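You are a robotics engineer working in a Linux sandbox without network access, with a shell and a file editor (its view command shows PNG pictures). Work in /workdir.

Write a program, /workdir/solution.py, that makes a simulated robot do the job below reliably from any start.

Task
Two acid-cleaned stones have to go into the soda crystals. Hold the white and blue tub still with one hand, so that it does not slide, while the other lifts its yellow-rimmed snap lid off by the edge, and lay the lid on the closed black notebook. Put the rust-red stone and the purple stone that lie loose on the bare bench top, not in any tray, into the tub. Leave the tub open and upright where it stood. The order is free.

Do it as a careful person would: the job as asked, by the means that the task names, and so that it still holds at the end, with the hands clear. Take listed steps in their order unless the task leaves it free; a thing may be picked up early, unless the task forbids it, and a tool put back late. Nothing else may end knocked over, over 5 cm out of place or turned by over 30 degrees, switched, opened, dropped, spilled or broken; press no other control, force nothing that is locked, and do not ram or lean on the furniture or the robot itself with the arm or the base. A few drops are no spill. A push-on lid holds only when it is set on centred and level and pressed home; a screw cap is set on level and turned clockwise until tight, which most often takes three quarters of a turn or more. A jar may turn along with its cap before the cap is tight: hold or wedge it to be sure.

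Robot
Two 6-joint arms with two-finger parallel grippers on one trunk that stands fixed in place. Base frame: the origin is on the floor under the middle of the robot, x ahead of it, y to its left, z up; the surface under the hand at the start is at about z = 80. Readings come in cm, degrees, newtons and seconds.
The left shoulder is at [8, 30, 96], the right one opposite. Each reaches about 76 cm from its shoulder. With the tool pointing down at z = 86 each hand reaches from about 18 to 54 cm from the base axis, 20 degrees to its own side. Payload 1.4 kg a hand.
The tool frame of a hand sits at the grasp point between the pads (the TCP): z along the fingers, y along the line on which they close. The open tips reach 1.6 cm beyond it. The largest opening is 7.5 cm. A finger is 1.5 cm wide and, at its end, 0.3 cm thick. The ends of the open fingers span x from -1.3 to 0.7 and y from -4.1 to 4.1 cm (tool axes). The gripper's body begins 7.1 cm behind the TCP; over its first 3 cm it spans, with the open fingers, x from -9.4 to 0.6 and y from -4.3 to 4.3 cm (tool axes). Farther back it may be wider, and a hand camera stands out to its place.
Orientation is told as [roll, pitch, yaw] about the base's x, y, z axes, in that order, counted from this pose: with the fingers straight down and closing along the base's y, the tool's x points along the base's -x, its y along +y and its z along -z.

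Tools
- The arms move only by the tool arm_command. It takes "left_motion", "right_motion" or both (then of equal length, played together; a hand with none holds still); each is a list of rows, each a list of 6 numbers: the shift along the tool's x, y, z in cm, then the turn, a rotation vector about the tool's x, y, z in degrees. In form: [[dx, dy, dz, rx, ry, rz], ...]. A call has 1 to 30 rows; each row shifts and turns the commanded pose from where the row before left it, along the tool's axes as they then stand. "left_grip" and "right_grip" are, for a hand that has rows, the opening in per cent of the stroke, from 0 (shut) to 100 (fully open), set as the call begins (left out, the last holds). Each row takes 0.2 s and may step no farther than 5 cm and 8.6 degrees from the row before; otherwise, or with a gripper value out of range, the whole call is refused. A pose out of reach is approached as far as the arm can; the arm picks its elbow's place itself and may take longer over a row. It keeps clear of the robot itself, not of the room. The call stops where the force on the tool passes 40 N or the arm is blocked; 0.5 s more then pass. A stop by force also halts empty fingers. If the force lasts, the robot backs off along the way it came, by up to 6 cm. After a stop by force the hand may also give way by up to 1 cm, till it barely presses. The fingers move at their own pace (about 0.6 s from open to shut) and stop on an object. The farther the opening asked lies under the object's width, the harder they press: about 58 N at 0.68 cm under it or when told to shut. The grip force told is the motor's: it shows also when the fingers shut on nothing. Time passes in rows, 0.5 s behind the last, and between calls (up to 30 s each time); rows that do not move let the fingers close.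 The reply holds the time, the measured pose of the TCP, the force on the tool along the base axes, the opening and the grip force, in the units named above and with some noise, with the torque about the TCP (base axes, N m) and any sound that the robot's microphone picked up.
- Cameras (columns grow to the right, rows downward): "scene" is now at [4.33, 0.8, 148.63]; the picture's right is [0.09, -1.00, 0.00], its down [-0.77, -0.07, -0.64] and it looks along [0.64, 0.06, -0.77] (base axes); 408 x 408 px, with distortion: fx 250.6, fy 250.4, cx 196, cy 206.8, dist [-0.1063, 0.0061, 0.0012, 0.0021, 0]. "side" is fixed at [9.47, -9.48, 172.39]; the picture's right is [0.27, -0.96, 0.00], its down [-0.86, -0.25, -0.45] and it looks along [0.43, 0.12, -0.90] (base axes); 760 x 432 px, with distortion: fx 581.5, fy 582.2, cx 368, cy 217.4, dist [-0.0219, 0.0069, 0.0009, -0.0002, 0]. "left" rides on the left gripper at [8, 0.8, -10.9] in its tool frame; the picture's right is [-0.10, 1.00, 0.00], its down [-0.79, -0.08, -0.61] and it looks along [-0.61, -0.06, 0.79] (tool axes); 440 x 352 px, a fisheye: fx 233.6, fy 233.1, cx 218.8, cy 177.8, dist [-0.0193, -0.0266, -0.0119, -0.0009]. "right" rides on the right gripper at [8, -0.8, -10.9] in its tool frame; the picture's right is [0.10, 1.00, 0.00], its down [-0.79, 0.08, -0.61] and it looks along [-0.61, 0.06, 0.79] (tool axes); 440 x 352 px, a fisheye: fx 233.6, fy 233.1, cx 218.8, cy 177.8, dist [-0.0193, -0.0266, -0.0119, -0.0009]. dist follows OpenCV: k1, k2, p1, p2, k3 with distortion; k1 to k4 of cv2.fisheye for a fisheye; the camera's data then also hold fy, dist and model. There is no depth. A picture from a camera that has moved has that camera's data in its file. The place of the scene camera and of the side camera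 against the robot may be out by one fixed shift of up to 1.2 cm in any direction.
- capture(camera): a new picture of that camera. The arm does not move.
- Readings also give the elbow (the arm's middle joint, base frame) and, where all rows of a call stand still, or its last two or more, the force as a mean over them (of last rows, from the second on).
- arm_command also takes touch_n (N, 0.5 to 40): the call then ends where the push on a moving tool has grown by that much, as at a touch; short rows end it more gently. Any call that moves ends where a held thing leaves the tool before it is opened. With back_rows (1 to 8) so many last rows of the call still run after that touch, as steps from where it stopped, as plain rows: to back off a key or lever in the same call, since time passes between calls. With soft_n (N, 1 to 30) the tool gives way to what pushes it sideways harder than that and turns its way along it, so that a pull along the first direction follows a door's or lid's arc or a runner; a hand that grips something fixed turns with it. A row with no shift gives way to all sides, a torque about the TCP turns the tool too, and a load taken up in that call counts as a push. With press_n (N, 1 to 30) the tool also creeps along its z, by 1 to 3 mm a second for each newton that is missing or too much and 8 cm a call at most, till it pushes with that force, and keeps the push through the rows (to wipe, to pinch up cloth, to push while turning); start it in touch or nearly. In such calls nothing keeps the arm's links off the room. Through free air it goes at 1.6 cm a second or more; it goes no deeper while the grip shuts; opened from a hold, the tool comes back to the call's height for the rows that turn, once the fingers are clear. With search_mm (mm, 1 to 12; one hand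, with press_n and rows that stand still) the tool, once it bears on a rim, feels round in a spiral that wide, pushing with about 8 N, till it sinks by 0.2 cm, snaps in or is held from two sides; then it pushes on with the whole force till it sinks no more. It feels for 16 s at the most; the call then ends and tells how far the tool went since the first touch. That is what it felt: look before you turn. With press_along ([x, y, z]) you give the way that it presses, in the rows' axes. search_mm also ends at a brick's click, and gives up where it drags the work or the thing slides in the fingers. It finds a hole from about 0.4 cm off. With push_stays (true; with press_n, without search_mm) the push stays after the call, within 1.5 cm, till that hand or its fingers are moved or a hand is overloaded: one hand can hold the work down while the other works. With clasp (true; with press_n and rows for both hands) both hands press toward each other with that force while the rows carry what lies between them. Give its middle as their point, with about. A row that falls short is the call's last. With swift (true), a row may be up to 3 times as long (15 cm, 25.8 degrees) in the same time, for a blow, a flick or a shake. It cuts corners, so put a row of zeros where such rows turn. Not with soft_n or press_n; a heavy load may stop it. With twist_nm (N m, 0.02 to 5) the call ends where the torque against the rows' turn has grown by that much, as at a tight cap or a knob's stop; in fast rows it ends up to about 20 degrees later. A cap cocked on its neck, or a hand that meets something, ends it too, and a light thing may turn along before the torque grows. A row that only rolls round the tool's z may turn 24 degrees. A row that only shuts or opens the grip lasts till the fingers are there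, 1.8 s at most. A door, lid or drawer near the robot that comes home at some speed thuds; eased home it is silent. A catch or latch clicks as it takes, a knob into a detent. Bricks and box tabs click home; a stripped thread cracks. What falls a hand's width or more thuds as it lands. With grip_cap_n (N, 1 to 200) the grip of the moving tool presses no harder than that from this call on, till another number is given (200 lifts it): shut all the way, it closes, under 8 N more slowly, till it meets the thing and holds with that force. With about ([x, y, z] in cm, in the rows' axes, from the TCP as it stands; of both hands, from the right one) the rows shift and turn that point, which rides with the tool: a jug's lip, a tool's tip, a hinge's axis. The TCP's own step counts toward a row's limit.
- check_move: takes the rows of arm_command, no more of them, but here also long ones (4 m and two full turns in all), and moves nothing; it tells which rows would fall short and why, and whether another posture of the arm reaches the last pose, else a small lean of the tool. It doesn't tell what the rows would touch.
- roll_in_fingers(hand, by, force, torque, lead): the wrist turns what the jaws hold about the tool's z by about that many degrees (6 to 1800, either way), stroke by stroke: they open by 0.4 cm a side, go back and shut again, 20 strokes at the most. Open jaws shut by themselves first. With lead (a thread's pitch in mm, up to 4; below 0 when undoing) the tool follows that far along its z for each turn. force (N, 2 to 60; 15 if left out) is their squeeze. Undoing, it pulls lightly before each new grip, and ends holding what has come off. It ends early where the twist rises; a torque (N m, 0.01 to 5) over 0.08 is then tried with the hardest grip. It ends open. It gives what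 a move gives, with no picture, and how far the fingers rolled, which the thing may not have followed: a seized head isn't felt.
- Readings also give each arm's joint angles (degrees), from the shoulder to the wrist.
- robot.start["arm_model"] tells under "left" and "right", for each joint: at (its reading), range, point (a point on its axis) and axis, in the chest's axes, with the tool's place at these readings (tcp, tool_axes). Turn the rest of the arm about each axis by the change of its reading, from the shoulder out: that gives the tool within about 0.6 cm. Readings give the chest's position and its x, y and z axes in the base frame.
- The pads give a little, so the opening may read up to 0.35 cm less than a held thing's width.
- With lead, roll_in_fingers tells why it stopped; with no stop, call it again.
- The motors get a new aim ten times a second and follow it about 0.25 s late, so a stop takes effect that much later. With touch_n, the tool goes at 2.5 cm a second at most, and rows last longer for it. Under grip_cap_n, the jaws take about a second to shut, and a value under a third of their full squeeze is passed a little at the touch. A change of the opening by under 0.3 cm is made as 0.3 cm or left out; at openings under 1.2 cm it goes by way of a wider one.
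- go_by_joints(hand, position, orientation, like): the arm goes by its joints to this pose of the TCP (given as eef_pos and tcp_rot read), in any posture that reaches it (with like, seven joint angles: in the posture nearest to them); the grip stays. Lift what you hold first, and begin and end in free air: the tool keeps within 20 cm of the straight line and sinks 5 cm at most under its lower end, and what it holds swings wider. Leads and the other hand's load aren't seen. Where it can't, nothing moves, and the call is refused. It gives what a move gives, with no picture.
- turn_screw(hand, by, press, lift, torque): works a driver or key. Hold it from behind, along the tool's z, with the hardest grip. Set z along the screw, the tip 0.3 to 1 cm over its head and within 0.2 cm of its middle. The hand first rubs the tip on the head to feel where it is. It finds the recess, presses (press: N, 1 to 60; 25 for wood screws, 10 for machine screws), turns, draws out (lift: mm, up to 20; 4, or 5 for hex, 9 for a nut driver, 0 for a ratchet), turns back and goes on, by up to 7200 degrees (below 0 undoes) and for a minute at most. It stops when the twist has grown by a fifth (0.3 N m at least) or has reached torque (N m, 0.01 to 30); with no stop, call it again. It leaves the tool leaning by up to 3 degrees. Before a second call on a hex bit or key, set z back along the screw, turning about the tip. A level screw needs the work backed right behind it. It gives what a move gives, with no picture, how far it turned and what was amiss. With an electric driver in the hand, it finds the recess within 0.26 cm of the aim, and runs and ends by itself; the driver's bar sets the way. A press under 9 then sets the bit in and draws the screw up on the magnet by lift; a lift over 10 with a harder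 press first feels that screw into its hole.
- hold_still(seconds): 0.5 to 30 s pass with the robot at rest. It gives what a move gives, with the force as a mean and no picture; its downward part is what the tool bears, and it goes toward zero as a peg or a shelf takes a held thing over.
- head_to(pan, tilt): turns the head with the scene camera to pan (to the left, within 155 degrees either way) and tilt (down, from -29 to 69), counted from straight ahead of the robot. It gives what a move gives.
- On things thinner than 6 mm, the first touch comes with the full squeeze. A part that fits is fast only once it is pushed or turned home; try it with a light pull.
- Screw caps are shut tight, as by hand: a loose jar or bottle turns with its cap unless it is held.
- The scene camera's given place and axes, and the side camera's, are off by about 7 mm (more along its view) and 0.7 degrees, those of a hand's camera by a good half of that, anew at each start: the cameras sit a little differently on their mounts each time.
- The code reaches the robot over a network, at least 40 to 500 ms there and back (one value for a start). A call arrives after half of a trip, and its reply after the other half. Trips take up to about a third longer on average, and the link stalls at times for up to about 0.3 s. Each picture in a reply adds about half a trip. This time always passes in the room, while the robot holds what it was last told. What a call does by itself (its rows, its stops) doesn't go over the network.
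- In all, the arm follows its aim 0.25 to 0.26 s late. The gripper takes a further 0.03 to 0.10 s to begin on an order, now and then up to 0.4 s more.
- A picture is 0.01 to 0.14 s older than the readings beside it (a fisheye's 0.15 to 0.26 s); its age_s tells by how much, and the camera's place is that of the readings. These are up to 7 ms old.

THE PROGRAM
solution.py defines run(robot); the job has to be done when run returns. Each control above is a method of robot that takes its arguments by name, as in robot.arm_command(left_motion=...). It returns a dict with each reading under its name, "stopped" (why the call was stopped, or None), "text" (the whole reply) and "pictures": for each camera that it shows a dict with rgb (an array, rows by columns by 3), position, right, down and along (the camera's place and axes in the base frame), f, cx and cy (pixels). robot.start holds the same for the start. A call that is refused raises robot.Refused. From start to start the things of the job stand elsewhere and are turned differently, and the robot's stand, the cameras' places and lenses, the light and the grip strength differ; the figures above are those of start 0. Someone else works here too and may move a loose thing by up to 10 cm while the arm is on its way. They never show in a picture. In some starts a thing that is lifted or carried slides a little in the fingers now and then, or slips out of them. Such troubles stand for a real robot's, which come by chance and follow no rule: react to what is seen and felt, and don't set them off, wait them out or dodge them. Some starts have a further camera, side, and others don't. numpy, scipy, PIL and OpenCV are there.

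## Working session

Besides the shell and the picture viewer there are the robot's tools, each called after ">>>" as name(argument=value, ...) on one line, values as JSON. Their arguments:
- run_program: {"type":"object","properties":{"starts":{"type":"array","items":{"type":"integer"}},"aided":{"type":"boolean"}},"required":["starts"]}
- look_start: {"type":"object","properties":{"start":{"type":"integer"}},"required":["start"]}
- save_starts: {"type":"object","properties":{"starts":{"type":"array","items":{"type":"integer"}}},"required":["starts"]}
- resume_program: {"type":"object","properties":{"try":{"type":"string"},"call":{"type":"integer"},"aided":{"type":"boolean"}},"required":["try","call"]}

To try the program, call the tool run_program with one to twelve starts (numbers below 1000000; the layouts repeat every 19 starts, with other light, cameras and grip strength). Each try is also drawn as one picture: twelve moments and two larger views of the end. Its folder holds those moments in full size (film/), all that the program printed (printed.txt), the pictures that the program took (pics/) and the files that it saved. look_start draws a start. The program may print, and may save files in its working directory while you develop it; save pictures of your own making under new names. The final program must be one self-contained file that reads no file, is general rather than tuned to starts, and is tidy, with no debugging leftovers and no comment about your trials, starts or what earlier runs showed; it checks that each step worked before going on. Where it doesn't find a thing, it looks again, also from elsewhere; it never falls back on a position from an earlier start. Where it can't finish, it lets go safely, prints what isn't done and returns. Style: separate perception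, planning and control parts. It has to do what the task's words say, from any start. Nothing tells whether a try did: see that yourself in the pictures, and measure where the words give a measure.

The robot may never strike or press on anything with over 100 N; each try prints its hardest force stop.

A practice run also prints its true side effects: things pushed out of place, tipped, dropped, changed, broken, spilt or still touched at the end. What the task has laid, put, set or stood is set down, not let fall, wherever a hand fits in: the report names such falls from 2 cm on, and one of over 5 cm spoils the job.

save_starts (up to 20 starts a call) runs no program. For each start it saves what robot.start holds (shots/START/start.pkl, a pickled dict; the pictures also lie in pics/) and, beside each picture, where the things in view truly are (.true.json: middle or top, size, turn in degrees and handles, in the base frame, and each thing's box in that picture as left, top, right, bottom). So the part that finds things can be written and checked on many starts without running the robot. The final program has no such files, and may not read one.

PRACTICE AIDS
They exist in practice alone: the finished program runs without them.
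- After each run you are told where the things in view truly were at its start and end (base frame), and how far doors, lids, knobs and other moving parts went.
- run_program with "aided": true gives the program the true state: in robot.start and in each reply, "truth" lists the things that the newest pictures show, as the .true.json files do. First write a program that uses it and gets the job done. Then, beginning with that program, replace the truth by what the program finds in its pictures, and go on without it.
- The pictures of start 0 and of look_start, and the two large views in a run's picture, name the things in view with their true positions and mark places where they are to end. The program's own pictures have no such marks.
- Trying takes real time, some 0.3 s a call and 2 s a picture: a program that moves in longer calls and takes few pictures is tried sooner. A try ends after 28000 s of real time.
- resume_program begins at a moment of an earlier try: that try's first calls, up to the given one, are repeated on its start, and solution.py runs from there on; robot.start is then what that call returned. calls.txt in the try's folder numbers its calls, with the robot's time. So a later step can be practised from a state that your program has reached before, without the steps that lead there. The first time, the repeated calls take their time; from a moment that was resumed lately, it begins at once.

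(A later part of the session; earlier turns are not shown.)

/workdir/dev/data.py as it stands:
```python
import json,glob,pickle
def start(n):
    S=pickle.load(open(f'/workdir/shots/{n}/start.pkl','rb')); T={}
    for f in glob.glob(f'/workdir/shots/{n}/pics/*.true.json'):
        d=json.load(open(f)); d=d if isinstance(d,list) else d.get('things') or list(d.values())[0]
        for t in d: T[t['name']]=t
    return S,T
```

```bash
cd /workdir && cat src/j_*
```

```text
Option = namedtuple("Option", "merit stone arm grasp obstacles direct")


class Job:
    """The steps of the job, and what is known to be done."""

    ROUNDS = 16
    HEAD_POSES = ((5, 52), (20, 46), (-10, 58))

    def __init__(self, robot):
        self.link = Link(robot)
        self.left, self.right = self.arms = Arm(self.link, "left"), Arm(self.link, "right")
        self.scene, self.scene_error = None, np.zeros(3)
        self.lid_loose, self.clamp_force, self.pinch_depth = False, 17.0, 0.4
        self.stowed = set()
        self.origin, self.tried, self.doubted, self.lost_over_tub = None, [], [], set()

    def undone(self):
        lid = [] if self.scene and lid_on_notebook(self.scene) else ["the lid isn't on the notebook"]
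        return lid + [f"the {kind} isn't in the tub" for kind in STONES if kind not in self.stowed]

    def work(self):
        """Look and take the next step, till nothing is left to do."""
        self.prepare()
        for _ in range(self.ROUNDS):
            try:
                self.survey()
                if not self.undone():
                    return
                self.next_step()
            except Trouble as trouble:
                print(f"Looking again, as {trouble}.")
                #D D('TROUBLE',trouble)

    def next_step(self):
        holder = next((arm for arm in self.arms if arm.load), None)
        if holder and holder.load == "lid":
            self.lay_lid()
        elif holder:
            self.put_in(holder)
        elif self.scene.covered:
            self.open_tub()
        elif len(self.stowed) < len(STONES):
            self.move_stone()
        else:
            raise Trouble("the lid lies off the notebook")

    def prepare(self):
        for arm in self.arms:
            arm.shift(9 * UP)
            arm.swing(ready_pose(arm.side), opening=FULL_OPENING)
            arm.calibrate()

    def survey(self):
        """Read the bench from the head camera, with the hands out of its way."""
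        for arm in self.arms:
            arm.retire()
            arm.check_load()
        for pan, tilt in self.HEAD_POSES:
            self.link.call("head_to", pan=pan, tilt=tilt)
            try:
                self.scene = read_scene(View(self.link.picture("scene"), self.scene_error), self.scene and self.scene.foot)
            except Trouble as trouble:
                missed = trouble
                #D D('missed',trouble)
            else:
                #D scene=self.scene; D('scene',LAST['share'],'foot',scene.foot[:2],'nb',scene.notebook.p[:2],'lid',scene.lid,*[f'{s.kind[:4]} {s.place[:2]} {s.score:.2f}' for s in scene.stones if s.kind])
                return
        raise missed

    # ---- the lid

    @property
    def lid_state(self):
        return "ajar" if self.lid_loose else "shut"

    def brace(self, plan, tub):
        """Set the right hand's open fingers round the tub."""
        for _ in range(3):
            for gap in (1.2, 0.1):
                goal = brace_pose(plan.brace, gap)
                tub = self.right.servo(self.lid_state, tub, goal, 0.3 * (1 + gap))
            if np.linalg.norm(within(tub, self.right.pose).p - goal.p) < 0.7:
                return tub
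        raise Trouble("the right hand doesn't come to rest at the tub")

    def clamp_holds(self, clamp, thumb, tub):
        """Raise the clamp's force in stages, as long as the tub stands straight between the hands."""
        clamp.press(0.25 * self.clamp_force)
        for share in (0.55, 1.0):
            clamp.press(share * self.clamp_force)
            clamped = self.left.see_tub("shut", tub)
            #D THUMB(self,clamped)
            leans = clamped.R[:, 2] @ tub.R[:, 2] < np.cos(np.radians(3.5))
            if leans or not thumb_seated(thumb, within(clamped, self.left.pose), self.left.opening):
                return False
        return True

    def spread_thumb(self):
        """Open the left fingers bit by bit, the lower one staying where it is, till the lid pops."""
        opening, upward = 0.06, np.sign(self.left.pose.R[2, 1])
        for wider in (0.6, 1.05, 1.45, 1.8, 2.15, 2.5):
            self.left.play([[0.0, float(upward * (wider - opening) / 4), 0.0, 0.0, 0.0, 0.0]] * 2 + [STILL] * 3, wider)
            opening = wider
            if "pop" in self.link.sounds:
                break
        #D D('pried',self.link.sounds,self.clamp_force,opening)

    def pry(self, plan, tub):
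        """Clamp the tub between the hands and push the lid's edge up."""
        left, outward = self.left, heading(plan.thumb.phi)
        for gap, tolerance in ((3.0, 1.5), (1.0, 0.3), (0.05, 0.3)):
            tub = left.servo("shut", tub, thumb_pose(*plan.thumb, gap), tolerance, opening=0.15)
        clamp = Clamp(left, self.right, -tub.R @ outward, heading(plan.brace))
        self.link.sounds = ""
        try:
            if self.clamp_holds(clamp, plan.thumb, tub):
                self.spread_thumb()
                self.clamp_force = min(self.clamp_force + 4, 25)
        finally:
            clamp.press(5.0)
            clamp.press(-1.0)
            self.lid_loose = "pop" in self.link.sounds
            left.shift(2 * outward)
        return left.see_tub(self.lid_state, tub)

    def tub_stands(self, braced):
        """Whether the right hand still sees the tub in the frame in which it braced it."""
        try:
            tub = self.right.see_tub("ajar", braced)
        except Trouble:
            return False
        return abs(tub.p[2] - braced.p[2]) < 1.2 and tub.R[:, 2] @ braced.R[:, 2] > np.cos(np.radians(7))

    def lift_lid(self, pinch, tub, braced):
        """Pinch the loosened lid by its edge and lift it off."""
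        left, outward = self.left, heading(pinch.phi)
        for radius, tolerance in ((7.2, 0.4), (5.55, 0.3)):
            tub = left.servo("ajar", tub, pinch_pose(*pinch, radius, 11.1), tolerance, opening=2.6)
        left.shift(-self.pinch_depth * outward, SLOW)
        left.take("lid")
        #D D('pinched',left.opening)
        left.shift(3.5 * UP, SLOW)
        if left.opening < THINNEST["lid"]:
            self.pinch_depth = min(self.pinch_depth + 0.4, 1.6)
        elif not self.tub_stands(braced):
            self.lid_loose = False
            left.shift(-3.5 * UP, SLOW)
            left.let_go(2.6)
            raise Trouble("the tub rises with its lid")
        left.shift(2.5 * UP + 3 * outward, SLOW)
        #D self.link.picture('left'); D('lifted',left.opening)
        left.check_load()

    def lay_lid(self, offset=0.0):
        """Lay the lid on the notebook, which the left hand expects at offset from where the head saw it."""
        left = self.left
        azimuth = plan_lay(left.kinematics, self.scene.notebook, self.scene.clutter)
        notebook = moved(self.scene.notebook, offset)
        left.swing(moved(lay_pose(azimuth, 18), notebook.p), CAREFUL)
        for height in (13, 9):
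            left.line(placed(levelled(notebook), lay_pose(azimuth, height)))
            view, hidden = left.look()
            seen = fit_notebook(view, notebook, 8, hidden)
            #D D('notebook',LAST['share'],azimuth,*([] if seen is None else [seen.p,np.degrees(seen.R[:2,2])]),left.opening)
            if seen is None and height == 13:
                raise Trouble("the notebook isn't where it was seen")
            notebook = seen or notebook
        left.line(placed(levelled(notebook), lay_pose(azimuth, 5.8)), SLOW)
        left.let_go(2.2)
        left.line(placed(levelled(notebook), lay_pose(azimuth, 2.3)), SLOW)
        #D self.link.picture('left'); D('low')
        left.shift(-3.5 * heading(azimuth), SLOW)

    def open_tub(self):
        left, right, foot = self.left, self.right, self.scene.foot
        clutter = shifted(self.scene.clutter, -foot)
        plan = plan_opening(left.kinematics, right.kinematics, foot, foot, clutter)
        right.swing(moved(brace_lookout(plan.brace), foot), opening=FULL_OPENING)
        left.swing(moved(thumb_lookout(plan.thumb), foot), opening=0.15)
        tub, braced = (arm.see_tub(self.lid_state, upright(foot), 5.5) for arm in self.arms)
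        plan = plan_opening(left.kinematics, right.kinematics, tub.p, braced.p, clutter)
        #D D(plan)
        braced = right.servo(self.lid_state, braced, brace_pose(plan.brace, 4.0), 1.5)
        for _ in range(4):
            braced = self.brace(plan, braced)
            if not self.lid_loose:
                tub = self.pry(plan, tub)
            if self.lid_loose:
                break
        else:
            raise Trouble("the lid doesn't come loose")
        self.lift_lid(plan.pinch, tub, braced)
        self.lay_lid((tub.p - foot) * [1, 1, 0])
        self.survey()
        self.scene_error = self.scene_error + ((tub.p + braced.p) / 2 - self.scene.foot) * [1, 1, 0]

    # ---- the stones

    def stones_near(self, arm, place, reach):
        view, hidden = arm.look()
        middle = np.r_[place[:2], BENCH + STONE_HEIGHT / 2]
        stones = find_stones(TopView(view, middle[2], middle, (reach + 7, reach + 10), 0.15, hidden))
        #D D(arm.side,'near',place,*[f'{str(s.kind)[:4]} {s.place[:2]} {s.score:.2f}' for s in stones if s.kind or s.score>.75])
        return view, [stone for stone in stones if flat_distance(stone.place, place) < reach]

    def see_stone(self, arm, stone, reach, surely):
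        """The picture, and the sighting in it that matches stone; unless surely, its colour may be unclear."""
        view, stones = self.stones_near(arm, stone.place, reach)
        for kind in [stone.kind] if surely else [stone.kind, None]:
            alike = [other for other in stones if other.kind == kind]
            if alike:
                return view, min(alike, key=lambda other: flat_distance(other.place, stone.place))
        raise Trouble(f"the {stone.kind} isn't where it was seen")

    def other(self, arm):
        return self.left if arm is self.right else self.right

    def release_for(self, arm, width):
        return plan_release(arm.kinematics, self.scene.foot, width, 5.6 if self.stowed else 4.4)

    def approach(self, arm, stone, grasp, obstacles):
        """Close in on a stone, looking twice; the grasp, the last picture and the stone's place in it."""
        try:
            arm.swing(stone_lookouts(stone.place, grasp.R)[0], opening=grasp.opening)
            first = self.see_stone(arm, stone, 5.5, surely=False)[1]
            grasp = plan_grasp(arm.kinematics, first.place, shifted(obstacles, first.place - stone.place), self.tried) or grasp
            #D D('  regrasp',AD(grasp.R),grasp.opening,grasp.merit)
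            for pose in stone_lookouts(first.place, grasp.R):
                arm.line(pose, opening=grasp.opening)
            view, second = self.see_stone(arm, first._replace(kind=stone.kind), 3.0, surely=first.kind is None)
        except Trouble:
            self.doubted.append(stone.place)
            raise
        finally:
            self.tried.append(grasp.R)
        return grasp, view, second.place

    def pick(self, arm, stone, grasp, obstacles):
        """Take a stone off the bench; the result is how far the arm's readings place it from the sighting."""
        self.other(arm).retire()
        grasp, view, place = self.approach(arm, stone, grasp, obstacles)
        arm.line(moved(grasp_pose(place, grasp.R), 2.4 * UP))
        bench = arm.touch_down(5.5)
        place = view.p + (place - view.p) * (bench + STONE_HEIGHT / 2 - view.p[2]) / (place[2] - view.p[2])
        arm.line(moved(grasp_pose(place, grasp.R), 0.5 * UP), SLOW)
        arm.settle(grasp_pose(place, grasp.R))
        #D self.link.picture(arm.side); D('at stone',arm.pose.p-grasp_pose(place, grasp.R).p)
        arm.take(stone.kind)
        self.origin = Pose(place, grasp.R)
        #D held = arm.opening
        arm.shift(3 * UP, SLOW)
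        #D self.link.picture(arm.side); D('held',held,arm.opening)
        arm.check_load()
        self.tried = []
        for pose in stone_lookouts(place, grasp.R)[::-1]:
            arm.line(pose)
        return place - stone.place

    def put_in(self, arm):
        kind, release = arm.load, self.release_for(arm, arm.opening)
        if release is None:
            self.put_down(arm, *self.origin)
            raise Trouble(f"the {arm.side} hand can't get into the tub")
        arm.swing(moved(tub_lookout(release.pose.R), self.scene.foot), 2.2)
        tub = arm.see_tub("open", upright(self.scene.foot), 5.5)
        release = plan_release(arm.kinematics, tub.p, arm.opening, 5.6 if self.stowed else 4.4) or release
        #D D('release',release.height,release.pose.p,AD(release.pose.R))
        above = over_rim(release.pose)
        self.lost_over_tub.add(kind)
        tub = arm.servo("open", tub, above, 0.4)
        #D HELD(arm,tub,kind)
        arm.line(placed(tub, release.pose), SLOW)
        #D tub=arm.see_tub('open',tub); D('in',within(tub,arm.pose).p-release.pose.p,arm.opening)
        arm.let_go(arm.opening + RELEASE_GAP + 0.2)
        self.stowed.add(kind)
        arm.line(placed(tub, above), SLOW)
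        #D self.link.picture(arm.side); D('out')

    def put_down(self, arm, place, R):
        arm.swing(stone_lookouts(place, R)[0], 2.2)
        arm.line(moved(grasp_pose(place, R), 2.5 * UP))
        arm.touch_down(6.0)
        arm.let_go(FULL_OPENING)

    def options(self, sightings):
        """The ways to take the stones that are still to be moved, the best first."""
        def belief(stone):
            return stone.score - 0.15 * sum(flat_distance(place, stone.place) < 2.5 for place in self.doubted)

        scene, options = self.scene, []
        releases = {arm: self.release_for(arm, 3.8) for arm in self.arms}
        heights = {arm: release.height if release else np.inf for arm, release in releases.items()}
        for stone, arm in product(sightings, self.arms):
            if stone.kind in set(STONES) - self.stowed and belief(stone) > 0.5:
                others = [cylinder(other.place, 2.4, 3.0) for other in scene.stones if flat_distance(other.place, stone.place) > 4]
                obstacles = np.vstack([scene.clutter[flat_distance(scene.clutter, stone.place) > 3.2],
                                       cylinder(scene.foot, TUB_RIM_R, TUB_HEIGHT)] + others)
                grasp = plan_grasp(arm.kinematics, stone.place, obstacles, self.tried)
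                direct = heights[arm] <= max(HIGHEST_RELEASE, heights[self.other(arm)] + 1)
                if grasp:
                    merit = 15 * min(belief(stone), 0.85) + grasp.merit - (min(heights[arm], 9) if direct else 11)
                    options.append(Option(merit, stone, arm, grasp, obstacles, direct))
        return sorted(options, key=lambda option: -option.merit)

    def search(self):
        """Seek with the hands' cameras what the head camera doesn't show."""
        for arm, spot, pose in search_lookouts(self.arms, self.scene.foot):
            self.other(arm).retire()
            arm.swing(pose, opening=FULL_OPENING)
            options = self.options(self.stones_near(arm, spot, 15)[1])
            if options:
                return options
        return []

    def move_stone(self):
        options = self.options(self.scene.stones) or self.search()
        if not options:
            self.stowed |= self.lost_over_tub
            self.doubted = []
            raise Trouble("no stone is found on the bench")
        _, stone, arm, grasp, obstacles, direct = options[0]
        self.lost_over_tub.discard(stone.kind)
        #D D('pick',stone.kind,arm.side,AD(grasp.R),grasp.opening,grasp.merit,'direct' if direct else 'relay')
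        if direct:
            self.pick(arm, stone, grasp, obstacles)
            self.put_in(arm)
        else:
            place, R = plan_handover(arm.kinematics, self.other(arm).kinematics, stone.place, obstacles)
            #D D('handover',place,AD(R))
            self.put_down(arm, place + self.pick(arm, stone, grasp, obstacles), R)


def run(robot):
    job = Job(robot)
    #D job.ROUNDS=8
    job.work()
    for arm in job.arms:
        arm.retire()
    print("Not done: " + "; ".join(job.undone()) + "." if job.undone() else "Done.")
```

```bash
cd /workdir && cat dev/log.sh dev/pry.sh dev/build.sh dev/dbg.py dev/multi.py; cat dev/x.py; W=170 N=70 dev/log.sh 043 13
```

```text
#!/bin/bash
# log.sh run start [from pattern] : compact log without the servo lines
grep -vE '^\[[0-9]+\] (left|right) (shut|ajar) (0\.[789]|1\.)[^|]*$' /workdir/runs/$1_start$2/dbg.txt | sed -E 's/np.float64//g; s/ +/ /g' | sed -n "/${3:-.}/,\$p" | cut -c1-${W:-170} | head -${N:-60}
#!/bin/bash
r=$1; shift
for s in "$@"; do echo "== $s"; grep -E "VAR|Plan|thumb w|pried|SHORT|STOP" /workdir/runs/${r}_start$s/dbg.txt | sed -E 's/\| T\[[^/]*\/([0-9]+).*/tilt\1/; s/\|.*//; s/^\[[0-9]+\] +//; s/ +/ /g; s/thumb w[0-9.]+ //; s/\[ /[/g; s/gap/g/; s/lean/l/; s/\. / /g; s/\.\]/]/g; s/\] \[/][/' | awk '/VAR|Plan/{printf "\n"} {printf "%s| ",$0}' | cut -c1-${W:-260}; echo; done
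#!/bin/bash
# build.sh [extra file]: dev build with logging;  build.sh final: the program alone
cd /workdir
if [ "$1" = final ]; then cat src/[a-z]_*.py | grep -v '^ *#D ' > solution.py
else cat src/[a-z]_*.py dev/dbg.py $1 | sed 's/^\( *\)#D /\1/' > solution.py; fi
python3 -m py_compile solution.py

# ---- development only
import pickle as _pk
np.set_printoptions(precision=2,suppress=True,linewidth=200)
_LOG=[]; TRUTH={}
_call=Link.call
def _logged(self,control,**a):
    r=_call(self,control,**a)
    for t in r.get('truth') or []: TRUTH[t['name']]=t
    if control=='capture':
        _LOG.append(dict(cam=a['camera'],pic=r['pictures'][a['camera']],r={k:v for k,v in self.readings.items() if k!='pictures'},truth=r.get('truth')))
        _pk.dump(_LOG[-1],open(f'cap{len(_LOG)-1:03d}.pkl','wb'))
    if r.get('stopped'): D('  STOP',r['stopped'][:90])
    for l in r['text'].splitlines():
        if 'short by' in l: D('  SHORT',l[:5],l[l.find('(')+1:][:90])
        elif l.startswith('heard') and 'pop' not in l: D('  ',l[:100])
    return r
Link.call=_logged
_out=open('dbg.txt','w'); _old={}
def D(*a):
    t=''
    for k,n in (('T','soda crystals tub'),('L','lid'),('J','field-found jasper'),('F','field-found fluorite'),('N','notebook')):
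        if n in TRUTH:
            v=(TRUTH[n]['centre'],TRUTH[n].get('tilt'))
            if _old.get(k)!=v: t+=f' {k}{v[0]}/{v[1]}'.replace(', ',' '); _old[k]=v
    print(f'[{len(_LOG)-1}]',*[f'{x:.2f}' if isinstance(x,float) else ' '.join(str(x).split()) for x in a],'|'+t if t else '',file=_out,flush=True)
LAST={}
def AD(R): return f'az{azimuth_of(R[:,2]):.0f}/dip{np.degrees(-np.arcsin(R[2,2])):.0f}'
def THUMB(job,tub):
    P=within(tub,job.left.pose); t=thumb_tip(P,job.left.opening); up=np.sign(P.R[2,1])*P.R[:,1]; r=job.link.readings
    D(f'  thumb w{job.left.opening} phi{azimuth_of(t):.0f} gap{np.hypot(*t[:2])-wall_radius(t[2]):.2f} h{t[2]:.2f} lean{np.degrees(np.arcsin(up@heading(azimuth_of(t)))):.1f}',np.round(r['left_ft_force']),np.round(r['right_ft_force']))
def HELD(arm,tub,kind):
    n='field-found '+('fluorite' if kind.startswith('purple') else 'jasper')
    if n in TRUTH:
        P=within(tub,arm.pose); T=np.array(TRUTH['soda crystals tub']['centre'])-UP*5.35
        D('HELD',(np.array(TRUTH[n]['centre'])-T-P.p)@P.R)
# multi.py cols scale run:start:i ...
exec(open('/workdir/dev/lib.py').read())
cols,sc=int(sys.argv[1]),float(sys.argv[2]); ims=[]
for a in sys.argv[3:]:
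    run,st,i,*crop=a.split(':'); C=cap(run,st,int(i)); im=u8(np.asarray(C['pic']['rgb']))
    if crop: c=list(map(int,crop[0].split(','))); im=im[c[1]:c[3],c[0]:c[2]]; im=cv2.resize(im,None,fx=440/im.shape[1],fy=440/im.shape[1],interpolation=cv2.INTER_CUBIC)
    im=cv2.resize(im,None,fx=sc,fy=sc,interpolation=cv2.INTER_CUBIC if sc>1 else cv2.INTER_AREA); cv2.putText(im,f"s{st} {i} {C['cam']}",(4,14),0,.5,(0,255,0),1); ims.append(im)
grid(ims,cols)
_sp=Job.spread_thumb
def spread(self):
    _sp(self); THUMB(self,self.left.see_tub('ajar',self.T))
Job.spread_thumb=spread
_ch=Job.clamp_holds
def ch(self,c,t,tub):
    self.T=tub; c.pushes=(c.pushes[0]+self.U*UP,c.pushes[1]+(0.1-self.Dn)*UP); return _ch(self,c,t,tub)
Job.clamp_holds=ch
def run(robot):
    self=Job(robot); self.prepare(); self.survey()
    left, right, foot = self.left, self.right, self.scene.foot
    clutter = shifted(self.scene.clutter, -foot)
    plan = plan_opening(left.kinematics, right.kinematics, foot, foot, clutter)
    right.swing(moved(brace_lookout(plan.brace), foot), opening=FULL_OPENING)
    left.swing(moved(thumb_lookout(plan.thumb), foot), opening=0.15)
    tub, braced = (arm.see_tub('shut', upright(foot), 5.5) for arm in self.arms)
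    plan = plan_opening(left.kinematics, right.kinematics, tub.p, braced.p, clutter); D(plan)
    braced = right.servo('shut', braced, brace_pose(plan.brace, 4.0), 1.5)
    for f,self.U,self.Dn in ((17,.15,.3),(24,0,.1),(24,.15,.3),(30,0,.1),(30,.15,.3)):
        self.clamp_force=f; D('VAR',f,self.U,self.Dn)
        braced=self.brace(plan,braced); tub=self.pry(plan,tub)
        if self.lid_loose: break
[0] camera error left [ 0.14 -0.04 0.1 ] | T[46.9 -0.1 85.4]/0 L[46.9 -0.1 90.6]/0 J[58.6 -0.6 81.4]/0 F[67.3 -2.0 81.4]/0 N[52.0 35.0 80.6]/0
[1] camera error right [-0.07 0.34 0.13] 
[2] scene 0.95 foot [45.94 0.73] nb [50.5 35.25] lid None purp [66.46 -0.98] 0.99 rust [ 83.12 -33.34] 0.85 
[4] OpeningPlan(brace=92, thumb=Thumb(phi=92, slant=30, dip=8), pinch=Pinch(phi=108, dip=8)) 
[11] left shut 0.98 foot [47.5 -0.94 79.3 ] tilt [3.21 1.08] tcp [-0.27 7.21 8.84] | T[46.7 -0.2 85.4]/0 L[46.7 -0.2 90.6]/0
[11] thumb w0.21 phi92 gap0.02 h8.58 lean7.0 [1. 8. 0.] [-1. -7. 0.] 
[12] left shut 0.97 foot [47.34 -1.06 79.33] tilt [3.14 1.21] tcp [-0.23 7.19 8.83] | L[46.6 -0.2 90.6]/0
[12] thumb w0.21 phi91 gap-0.01 h8.57 lean6.8 [ 0. 14. -0.] [ -1. -14. 0.] 
[12] pried 17.00 2.50 | T[46.6 -0.2 85.4]/0 L[46.6 -0.2 90.7]/0
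[13] left shut 0.98 foot [47.92 -0.5 79.35] tilt [3.36 1.18] tcp [0.19 9.43 9.7 ] | T[46.9 -0.2 85.4]/0 L[46.9 -0.2 90.6]/0
[20] left shut 0.97 foot [47.54 -0.96 79.29] tilt [3.21 1.19] tcp [-0.32 7.22 8.98] | T[46.8 -0.2 85.4]/0 L[46.8 -0.2 90.6]/0
[20] thumb w0.23 phi92 gap0.01 h8.72 lean6.9 [-1. 10. 1.] [ 4. -10. 0.] 
[21] left shut 0.97 foot [47.21 -1.17 79.33] tilt [3.16 1.27] tcp [-0.27 7.16 8.98] | T[46.6 -0.2 85.4]/0 L[46.6 -0.2 90.6]/0
[21] thumb w0.21 phi92 gap-0.05 h8.73 lean6.5 [ 0. 17. -1.] [ 2. -17. 0.] 
[21] pried heard: pop 21.00 1.45 | T[46.6 -0.3 85.4]/0 L[46.6 -0.3 90.8]/1
[22] left ajar 0.93 foot [47.89 -0.58 79.31] tilt [3.4 1.19] tcp [-0.03 9.38 9.18] | T[46.8 -0.3 85.4]/0 L[46.8 -0.3 90.7]/0
[25] pinched 0.84 | T[47.0 -0.4 85.5]/2 L[47.1 -0.6 90.9]/2
[26] right ajar 0.85 foot [46.82 0.26 80.23] tilt [ 1.73 -1.48] tcp [ 0.18 -6.04 8.26] | T[47.0 -0.5 85.4]/0 L[46.9 -0.9 94.1]/3
[27] lifted 0.84 | L[45.8 1.8 96.6]/3
[28] notebook 0.78 -45 [52.14 34.22 79.4 ] [2.25 2.16] 0.84 | L[51.6 33.6 91.7]/26
[29] notebook 0.67 -45 [52.38 34.5 79.42] [3.6 2.71] 0.84 | L[51.5 34.0 86.6]/26
[30] low | L[51.5 34.1 82.0]/3
[31] scene 0.80 foot [46.11 0.31] nb [50.5 35.25] lid [50.25 35. 82.15] purp [66.24 -1.04] 0.95 rust [ 83.01 -33.34] 0.87 | L[51.4 34.1 81.8]/0
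[32] scene 0.80 foot [47.28 0.02] nb [51.5 35. ] lid [51.5 34.75 82.15] purp [67.39 -1.27] 0.97 
[32] pick purple stone right az25/dip37 6.50 -5.01 direct 
[33] right near [67.39 -1.27 81.4 ] rust [58.37 -0.34] 0.86 purp [67.13 -2.07] 0.71 
[33] regrasp az25/dip41 6.50 -4.10 
[34] right near [67.13 -2.07 81.4 ] purp [67.81 -2.38] 0.75 
[34] touch 79.79 [0.61 0.33 0.69 0.74 0.15 0.07] [-7. -3. 4.] 
[35] at stone [ 0.12 -0.04 -0. ] 
[36] held 3.30 3.30 | F[66.7 -2.7 82.7]/3
[37] right open 0.92 foot [47.16 -0.14 79.59] tilt [ 0.92 -0.92] tcp [-6.58 -4.33 17.84] | F[40.5 -5.0 97.3]/15
[37] release 5.30 [-0.09 -0.07 5.93] az36/dip72 
[38] right open 0.96 foot [47.23 -0.4 79.81] tilt [ 0.31 -1.17] tcp [-0.06 0.43 14.42] | F[46.8 -0.3 94.1]/31
[39] right open 0.92 foot [47.24 -0.38 79.88] tilt [ 0.44 -1.2 ] tcp [-0.05 -0.1 13.66] | F[46.8 -0.8 93.3]/32
[40] right open 0.89 foot [47.17 -0.27 79.87] tilt [ 0.24 -1.23] tcp [-0.11 -0.17 14.64] | F[46.7 -0.9 94.3]/31
[40] HELD [ 0.39 -0.07 0.28] 
[41] right open 0.86 foot [47.18 -0.27 79.84] tilt [ 0.62 -0.82] tcp [0.06 0.03 6.24] | F[47.0 -0.6 85.9]/30
[41] in [0.15 0.1 0.3 ] 3.30 
[42] out | T[47.2 -0.3 85.4]/0 F[46.9 -0.5 83.0]/6
[43] scene 0.82 foot [47.5 0.26] nb [51.5 35. ] lid [51.5 34.75 82.15] 
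[44] left near [60.5 0.33 80. ] rust [57.74 1.07] 0.84 
[44] pick rust-red stone left az-79/dip46 6.50 -4.90 direct 
[45] left near [57.74 1.07 81.4 ] None [57.81 0.83] 0.98 None [57.76 7.47] 0.82 
[45] regrasp az-79/dip46 6.50 -4.81 
[46] left near [57.81 0.83 81.4 ] None [58.16 1.24] 0.96 rust [65.99 9.82] 0.95 
[46] TROUBLE the rust-red stone isn't where it was seen 
[47] scene 0.80 foot [47.49 0.26] nb [51.5 35. ] lid [51.5 34.75 82.15] | F[46.9 -0.5 82.9]/6
[48] left near [60.49 0.33 80. ] rust [57.88 0.98] 0.90 
[48] pick rust-red stone left az-79/dip41 6.50 -6.28 direct 
[49] left near [57.88 0.98 81.4 ] None [57.8 1.07] 0.94 
[49] regrasp az-79/dip41 6.50 -6.29 
[50] left near [57.8 1.07 81.4 ] None [66.08 9.66] 0.86 None [58.15 0.8 ] 0.83 
[50] TROUBLE the rust-red stone isn't where it was seen 
[51] scene 0.78 foot [47.49 0.26] nb [51.5 35. ] lid [51.5 34.75 82.15] 
[52] left near [60.49 0.33 80. ] rust [57.85 1.06] 0.84 
[52] pick rust-red stone right az81/dip41 6.50 -7.88 direct 
[53] right near [57.85 1.06 81.4 ] 
[53] TROUBLE the rust-red stone isn't where it was seen 
[54] scene 0.80 foot [47.49 0.26] nb [51.5 35. ] lid [51.5 34.75 82.15] | F[47.0 -0.5 82.9]/6
[55] left near [60.49 0.33 80. ] rust [57.84 1.14] 0.86 
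[56] right near [ 44. -12. 80.] 
[57] right near [ 62. -12. 80.] rust [58.68 -0.41] 0.95 None [ 84.36 -28.03] 0.95 rust [ 82.39 -34.59] 0.80 rust [ 70.08 -36.91] 0.59 
[57] pick rust-red stone right az79/dip41 7.50 -3.91 direct 
[58] right near [58.68 -0.41 81.4 ] 
[58] TROUBLE the rust-red stone isn't where it was seen 
[59] scene 0.79 foot [47.5 0.26] nb [51.5 35. ] lid [51.5 34.75 82.15] 
[60] left near [60.5 0.33 80. ] rust [57.9 1.04] 0.88 
[61] right near [ 44. -12. 80.] 
[62] right near [ 62. -12. 80.] None [ 84.25 -27.91] 0.96 rust [58.7 -0.44] 0.93 rust [ 82.32 -34.46] 0.81 rust [ 68.45 -36.43] 0.58 
```

```bash
cd /workdir && W=170 N=90 dev/log.sh 043 2
```

```text
[0] camera error left [0.45 0.01 0.66] | T[42.9 -0.4 85.4]/0 L[42.9 -0.4 90.6]/0 J[56.8 -21.0 81.4]/0 F[57.6 2.6 81.4]/0 N[47.0 30.0 80.6]/0
[1] camera error right [-0.49 0.32 0.67] 
[2] scene 0.98 foot [44.49 1.78] nb [48.25 32. ] lid None rust [ 58.78 -19.05] 0.93 rust [ 81.38 -37.28] 0.87 purp [61.49 5.46] 0.87 purp [80.27 7.11] 0.61 purp [73.99 10
[4] OpeningPlan(brace=92, thumb=Thumb(phi=92, slant=30, dip=8), pinch=Pinch(phi=108, dip=8)) 
[10] left shut 0.93 foot [43.6 -1.54 80.17] tilt [-1.41 0.69] tcp [-0.34 7.29 8.93] | T[42.9 -0.5 85.4]/0 L[42.9 -0.5 90.6]/0
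[11] left shut 0.95 foot [43.32 -1.74 80.22] tilt [-1.55 0.77] tcp [-0.22 7.21 8.97] | T[42.8 -0.5 85.4]/0 L[42.8 -0.5 90.6]/0
[11] thumb w0.08 phi91 gap0.01 h8.77 lean7.4 [ 1. 7. -2.] [-2. -7. -0.] 
[12] left shut 0.96 foot [43.15 -1.91 80.32] tilt [-1.72 0.87] tcp [-0.17 7.19 8.94] | T[42.7 -0.4 85.4]/0 L[42.7 -0.4 90.6]/0
[12] thumb w0.04 phi90 gap-0.01 h8.75 lean7.5 [ 1. 14. -2.] [ -2. -12. -0.] 
[12] pried heard: pop 17.00 1.45 | T[42.6 -0.5 85.4]/0 L[42.6 -0.5 90.8]/0
[13] left ajar 0.94 foot [43.74 -1.26 80.11] tilt [-1.48 0.54] tcp [-0.07 9.26 9.72] | T[42.8 -0.4 85.4]/0 L[42.8 -0.4 90.7]/0
[15] pinched 0.84 | T[43.0 -0.7 85.4]/0 L[43.0 -0.7 90.8]/1
[16] right ajar 0.90 foot [43.64 0.41 80.59] tilt [-2.92 -2.14] tcp [ 0.1 -6.02 8.27] | T[43.1 -0.7 85.4]/0 L[42.9 -1.0 94.1]/2
[17] lifted 0.84 | L[41.9 1.6 96.8]/2
[18] notebook 0.83 -45 [47.31 30.54 79.12] [-0.4 -2.37] 0.84 | L[47.0 28.2 92.2]/23
[19] notebook 0.68 -45 [47.38 30.41 79.02] [-0.2 -2.5] 0.84 | L[46.9 29.0 87.0]/25
[20] low | L[46.9 29.4 82.0]/2
[21] scene 0.77 foot [44.77 1.51] nb [48.25 32. ] lid [48. 31.75 82.15] rust [ 58.79 -18.99] 0.88 rust [ 81.4 -37.26] 0.86 purp [80.14 7.04] 0.62 | L[46.8 29.4 81.8]/0 N[
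[22] scene 0.78 foot [43.58 -0.25] nb [47. 30.25] lid [47. 30. 82.15] rust [ 57.43 -20.64] 0.95 rust [ 80.68 -38.2 ] 0.88 purp [52.95 59.64] 0.83 purp [60.52 3.74] 0.80 
[22] pick rust-red stone right az10/dip68 7.50 5.00 direct 
[23] right near [ 57.43 -20.64 81.4 ] rust [ 56.98 -21.29] 0.98 
[23] regrasp az10/dip68 7.50 5.00 
[24] right near [ 56.98 -21.29 81.4 ] rust [ 57.13 -21.38] 0.97 
[24] touch 79.78 [0.51 0.62 0.53 0.7 0.45 0.02 0.06] [4. 1. 8.] 
[25] at stone [ 0.14 -0.02 0.01] 
[26] held 3.38 3.34 | J[56.2 -21.3 83.2]/2
[27] right open 0.76 foot [43.41 -0.17 79.7 ] tilt [0.07 0.51] tcp [-6.37 -5.22 17.53] | J[36.6 -5.2 96.9]/11
[27] release 5.30 [-0.09 -0.07 5.93] az39/dip72 
[28] right open 0.93 foot [43.5 -0.44 79.88] tilt [ 0.43 -0.86] tcp [-0.06 0.75 14.55] | J[43.0 0.2 94.1]/4
[29] right open 0.94 foot [43.52 -0.58 79.92] tilt [ 0.47 -0.71] tcp [ 0.02 -0.08 13.66] | J[43.0 -0.6 93.2]/5
[30] right open 0.91 foot [43.52 -0.57 79.9 ] tilt [ 0.43 -0.69] tcp [-0.15 -0.11 14.56] | J[42.9 -0.7 94.0]/5
[30] HELD [0.16 0.12 0.59] 
[31] right open 0.89 foot [43.51 -0.39 79.94] tilt [ 0.51 -0.57] tcp [ 0.05 -0.02 6.27] | J[43.1 -0.5 85.9]/4
[31] in [0.13 0.04 0.34] 3.34 
[32] out | T[43.4 -0.5 85.4]/0 J[43.4 0.0 83.1]/2
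[33] scene 0.80 foot [43.93 -0.1 ] nb [47. 30.25] lid [47. 30. 82.15] rust [ 80.52 -38.24] 0.88 
[34] right near [56.93 -0.13 80. ] 
[35] right near [ 44. -12. 80.] 
[36] right near [ 62. -12. 80.] purp [56.48 1.97] 0.93 rust [ 81.92 -35.39] 0.69 
[37] left near [44. 12. 80.] 
[38] left near [62. 12. 80.] purp [59.09 2.16] 0.97 None [ 84.74 -12.48] 0.77 
[38] pick purple stone left az-58/dip52 7.50 3.57 direct 
[39] left near [59.09 2.16 81.4 ] purp [58.51 1.02] 0.91 
[39] regrasp az-59/dip52 7.50 3.57 
[40] left near [58.51 1.02 81.4 ] purp [57.92 0.31] 0.83 
[40] touch 82.87 [0.2 0.05 0.09] [ 0. 1. 10.] | J[43.4 0.0 83.0]/3
[41] at stone [ 0.18 -0.03 0.11] 
[42] held 0.00 0.00 
[42] TROUBLE the left hand has lost the purple stone 
[43] scene 0.80 foot [43.93 -0.09] nb [47. 30.25] lid [47. 30. 82.15] rust [ 80.64 -38.25] 0.88 rust [81.87 21.87] 0.55 
[44] right near [56.93 -0.12 80. ] 
[45] right near [ 44. -12. 80.] 
[46] right near [ 62. -12. 80.] purp [56.5 1.94] 0.92 rust [ 82.05 -35.46] 0.66 
[46] pick purple stone left az-79/dip41 7.50 1.80 direct 
[47] left near [56.5 1.94 81.4 ] purp [58.25 1.01] 0.75 
[47] regrasp az-79/dip37 7.50 0.95 
[48] left near [58.25 1.01 81.4 ] | J[43.4 0.0 83.0]/4
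[48] TROUBLE the purple stone isn't where it was seen 
[49] scene 0.80 foot [43.93 -0.1 ] nb [47. 30.25] lid [47. 30. 82.15] rust [ 80.64 -38.25] 0.87 
[50] right near [56.93 -0.13 80. ] 
[51] right near [ 44. -12. 80.] 
[52] right near [ 62. -12. 80.] purp [56.52 2.03] 0.90 rust [ 81.98 -35.4 ] 0.68 
[53] left near [44. 12. 80.] 
[54] left near [62. 12. 80.] purp [59.2 2.06] 0.98 None [ 84.4 -12.24] 0.77 
[54] pick purple stone right az71/dip46 7.50 3.05 direct 
[55] right near [59.2 2.06 81.4 ] purp [58.05 3.61] 1.00 | J[43.4 0.0 82.9]/4
[55] regrasp az73/dip46 7.50 3.05 
[56] right near [58.05 3.61 81.4 ] purp [58.5 3.82] 0.94 None [58.35 -2.03] 0.85 None [50.31 -2.01] 0.77 
[56] touch 82.87 [0.05 0.04] [ 1. -1. 8.] | J[43.4 0.1 82.9]/4
[57] at stone [-0.22 -0. -0.08] | J[43.4 0.1 82.9]/5
[58] held 0.00 0.00 
[58] TROUBLE the right hand has lost the purple stone 
[59] scene 0.81 foot [43.93 -0.09] nb [47. 30.25] lid [47. 30. 82.15] rust [ 80.66 -38.21] 0.87 purp [53.08 59.15] 0.84 
[59] pick purple stone left az32/dip68 7.50 5.00 direct 
[60] left near [53.08 59.15 81.4 ] 
[60] TROUBLE the purple stone isn't where it was seen 
[61] scene 0.80 foot [43.93 -0.09] nb [47. 30.25] lid [47. 30. 82.15] rust [ 80.69 -38.23] 0.87 
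[62] right near [56.93 -0.12 80. ] 
[63] right near [ 44. -12. 80.] 
[64] right near [ 62. -12. 80.] purp [56.37 2. ] 0.91 rust [ 81.8 -35.41] 0.67 
[65] left near [44. 12. 80.] 
[66] left near [62. 12. 80.] purp [59.2 2.05] 0.97 None [ 84.6 -12.1] 0.77 None [49.01 5.34] 0.76 
[66] pick purple stone left az-28/dip52 7.50 1.96 direct 
[67] left near [59.2 2.05 81.4 ] purp [59. 1.47] 1.00 
[67] regrasp az-28/dip52 7.50 1.98 
[68] left near [59. 1.47 81.4 ] purp [58.79 0.94] 0.97 
[68] touch 80.29 [0.36 0.62 0.37 0.08 0.25 0.27 0.05 0.05] [-2. 1. 11.] | J[43.4 0.1 82.8]/4
[69] at stone [ 0.05 -0.09 0.19] 
[70] held 4.18 4.18 | F[57.0 2.8 83.2]/2
[71] left open 0.71 foot [44.48 -1.64 80.46] tilt [-2.03 0.51] tcp [-6.2 6.21 17.21] | F[37.1 5.7 96.6]/3
```

```bash
cd /workdir && python3 dev/multi.py 3 1.0 043:2:34 043:2:39 043:2:40 043:2:41 043:2:48 043:2:56 043:2:57 043:2:68 043:2:69 && cp v/a.png v/b.png && python3 dev/multi.py 3 1.0 043:13:43 043:13:44 043:13:45 043:13:46 043:13:50 043:13:53 043:13:57 043:13:58 043:13:33; cat dev/lib.py dev/t24.py
```

```text
import glob,pickle,sys,re
LAST={}
for _f in sorted(glob.glob('/workdir/src/[a-z]_*.py')): exec(compile(re.sub(r"#D (LAST)",r"\1",open(_f).read()),_f,'exec'))
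np.set_printoptions(precision=2,suppress=True,linewidth=200)
exec(open('/workdir/dev/data.py').read())
def cap(run,st,i): return pickle.load(open(f'/workdir/runs/{run}_start{st}/cap{i:03d}.pkl','rb'))
def rpose(r,h): return Pose(np.array(r[h+'_eef_pos']),Rotation.from_euler('xyz',r[h+'_tcp_rot'],degrees=True).as_matrix()@np.diag([-1.,1,-1]))
def u8(x): x=np.clip(x,0,255).astype(np.uint8); return cv2.cvtColor(x,cv2.COLOR_GRAY2BGR) if x.ndim==2 else x[...,::-1].copy()
def grid(ims,n):
    h=max(i.shape[0] for i in ims); w=max(i.shape[1] for i in ims)
    ims=[np.pad(i,((0,h-i.shape[0]),(0,w-i.shape[1]),(0,0))) for i in ims]; ims+=[ims[0]*0]*(-len(ims)%n)
    cv2.imwrite('/workdir/v/a.png',np.vstack([np.hstack(ims[i:i+n]) for i in range(0,len(ims),n)]))
# overlay of patches and middles in hand views:  t24.py run:start:i ...
exec(open('/workdir/dev/t20.py').read().split("def feats")[0])
ims=[]
for a in sys.argv[1:]:
    run,st,i=a.split(':'); i=int(i); side,near=next((s,n) for k,s,n in log_caps(run,st) if k==i)
    C=cap(run,st,i); P=rpose(C['r'],side); v=View(C['pic']); LAST.clear()
    top=TopView(v,81.4,near,(12,15),.15,finger_mask(v,P,C['r'][side+'_gripper_width'])); S=find_stones(top)
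    k=min(range(len(S)),key=lambda k:flat_distance(S[k].place,near)) if S else None
    c=v.project(near if k is None else S[k].place); z=3; o=np.round(c-45); 
    im=cv2.warpAffine(u8(v.rgb*1.4),np.float32([[z,0,-z*o[0]],[0,z,-z*o[1]]]),(90*z,90*z),flags=cv2.INTER_CUBIC)
    if k is not None:
        pl,w,ext,half=LAST['patch'][k]
        edge=(w>.5)&~ndimage.binary_erosion(w>.5)
        for p in v.project(top.points[edge]): cv2.circle(im,tuple(map(int,(p-o)*z)),1,(255,255,0),-1)
        for p,col in ((pl,(0,255,0)),(S[k].place,(255,0,255))): cv2.drawMarker(im,tuple(map(int,(v.project(p)-o)*z)),col,0,12,2)
        cv2.putText(im,f"{a[4:]} {str(S[k].kind)[:4]} {S[k].score:.2f} {ext[1]-ext[0]:.1f}/{2*half:.1f}",(2,12),0,.45,(0,255,0),1)
    ims.append(im)
grid(ims,6)
```

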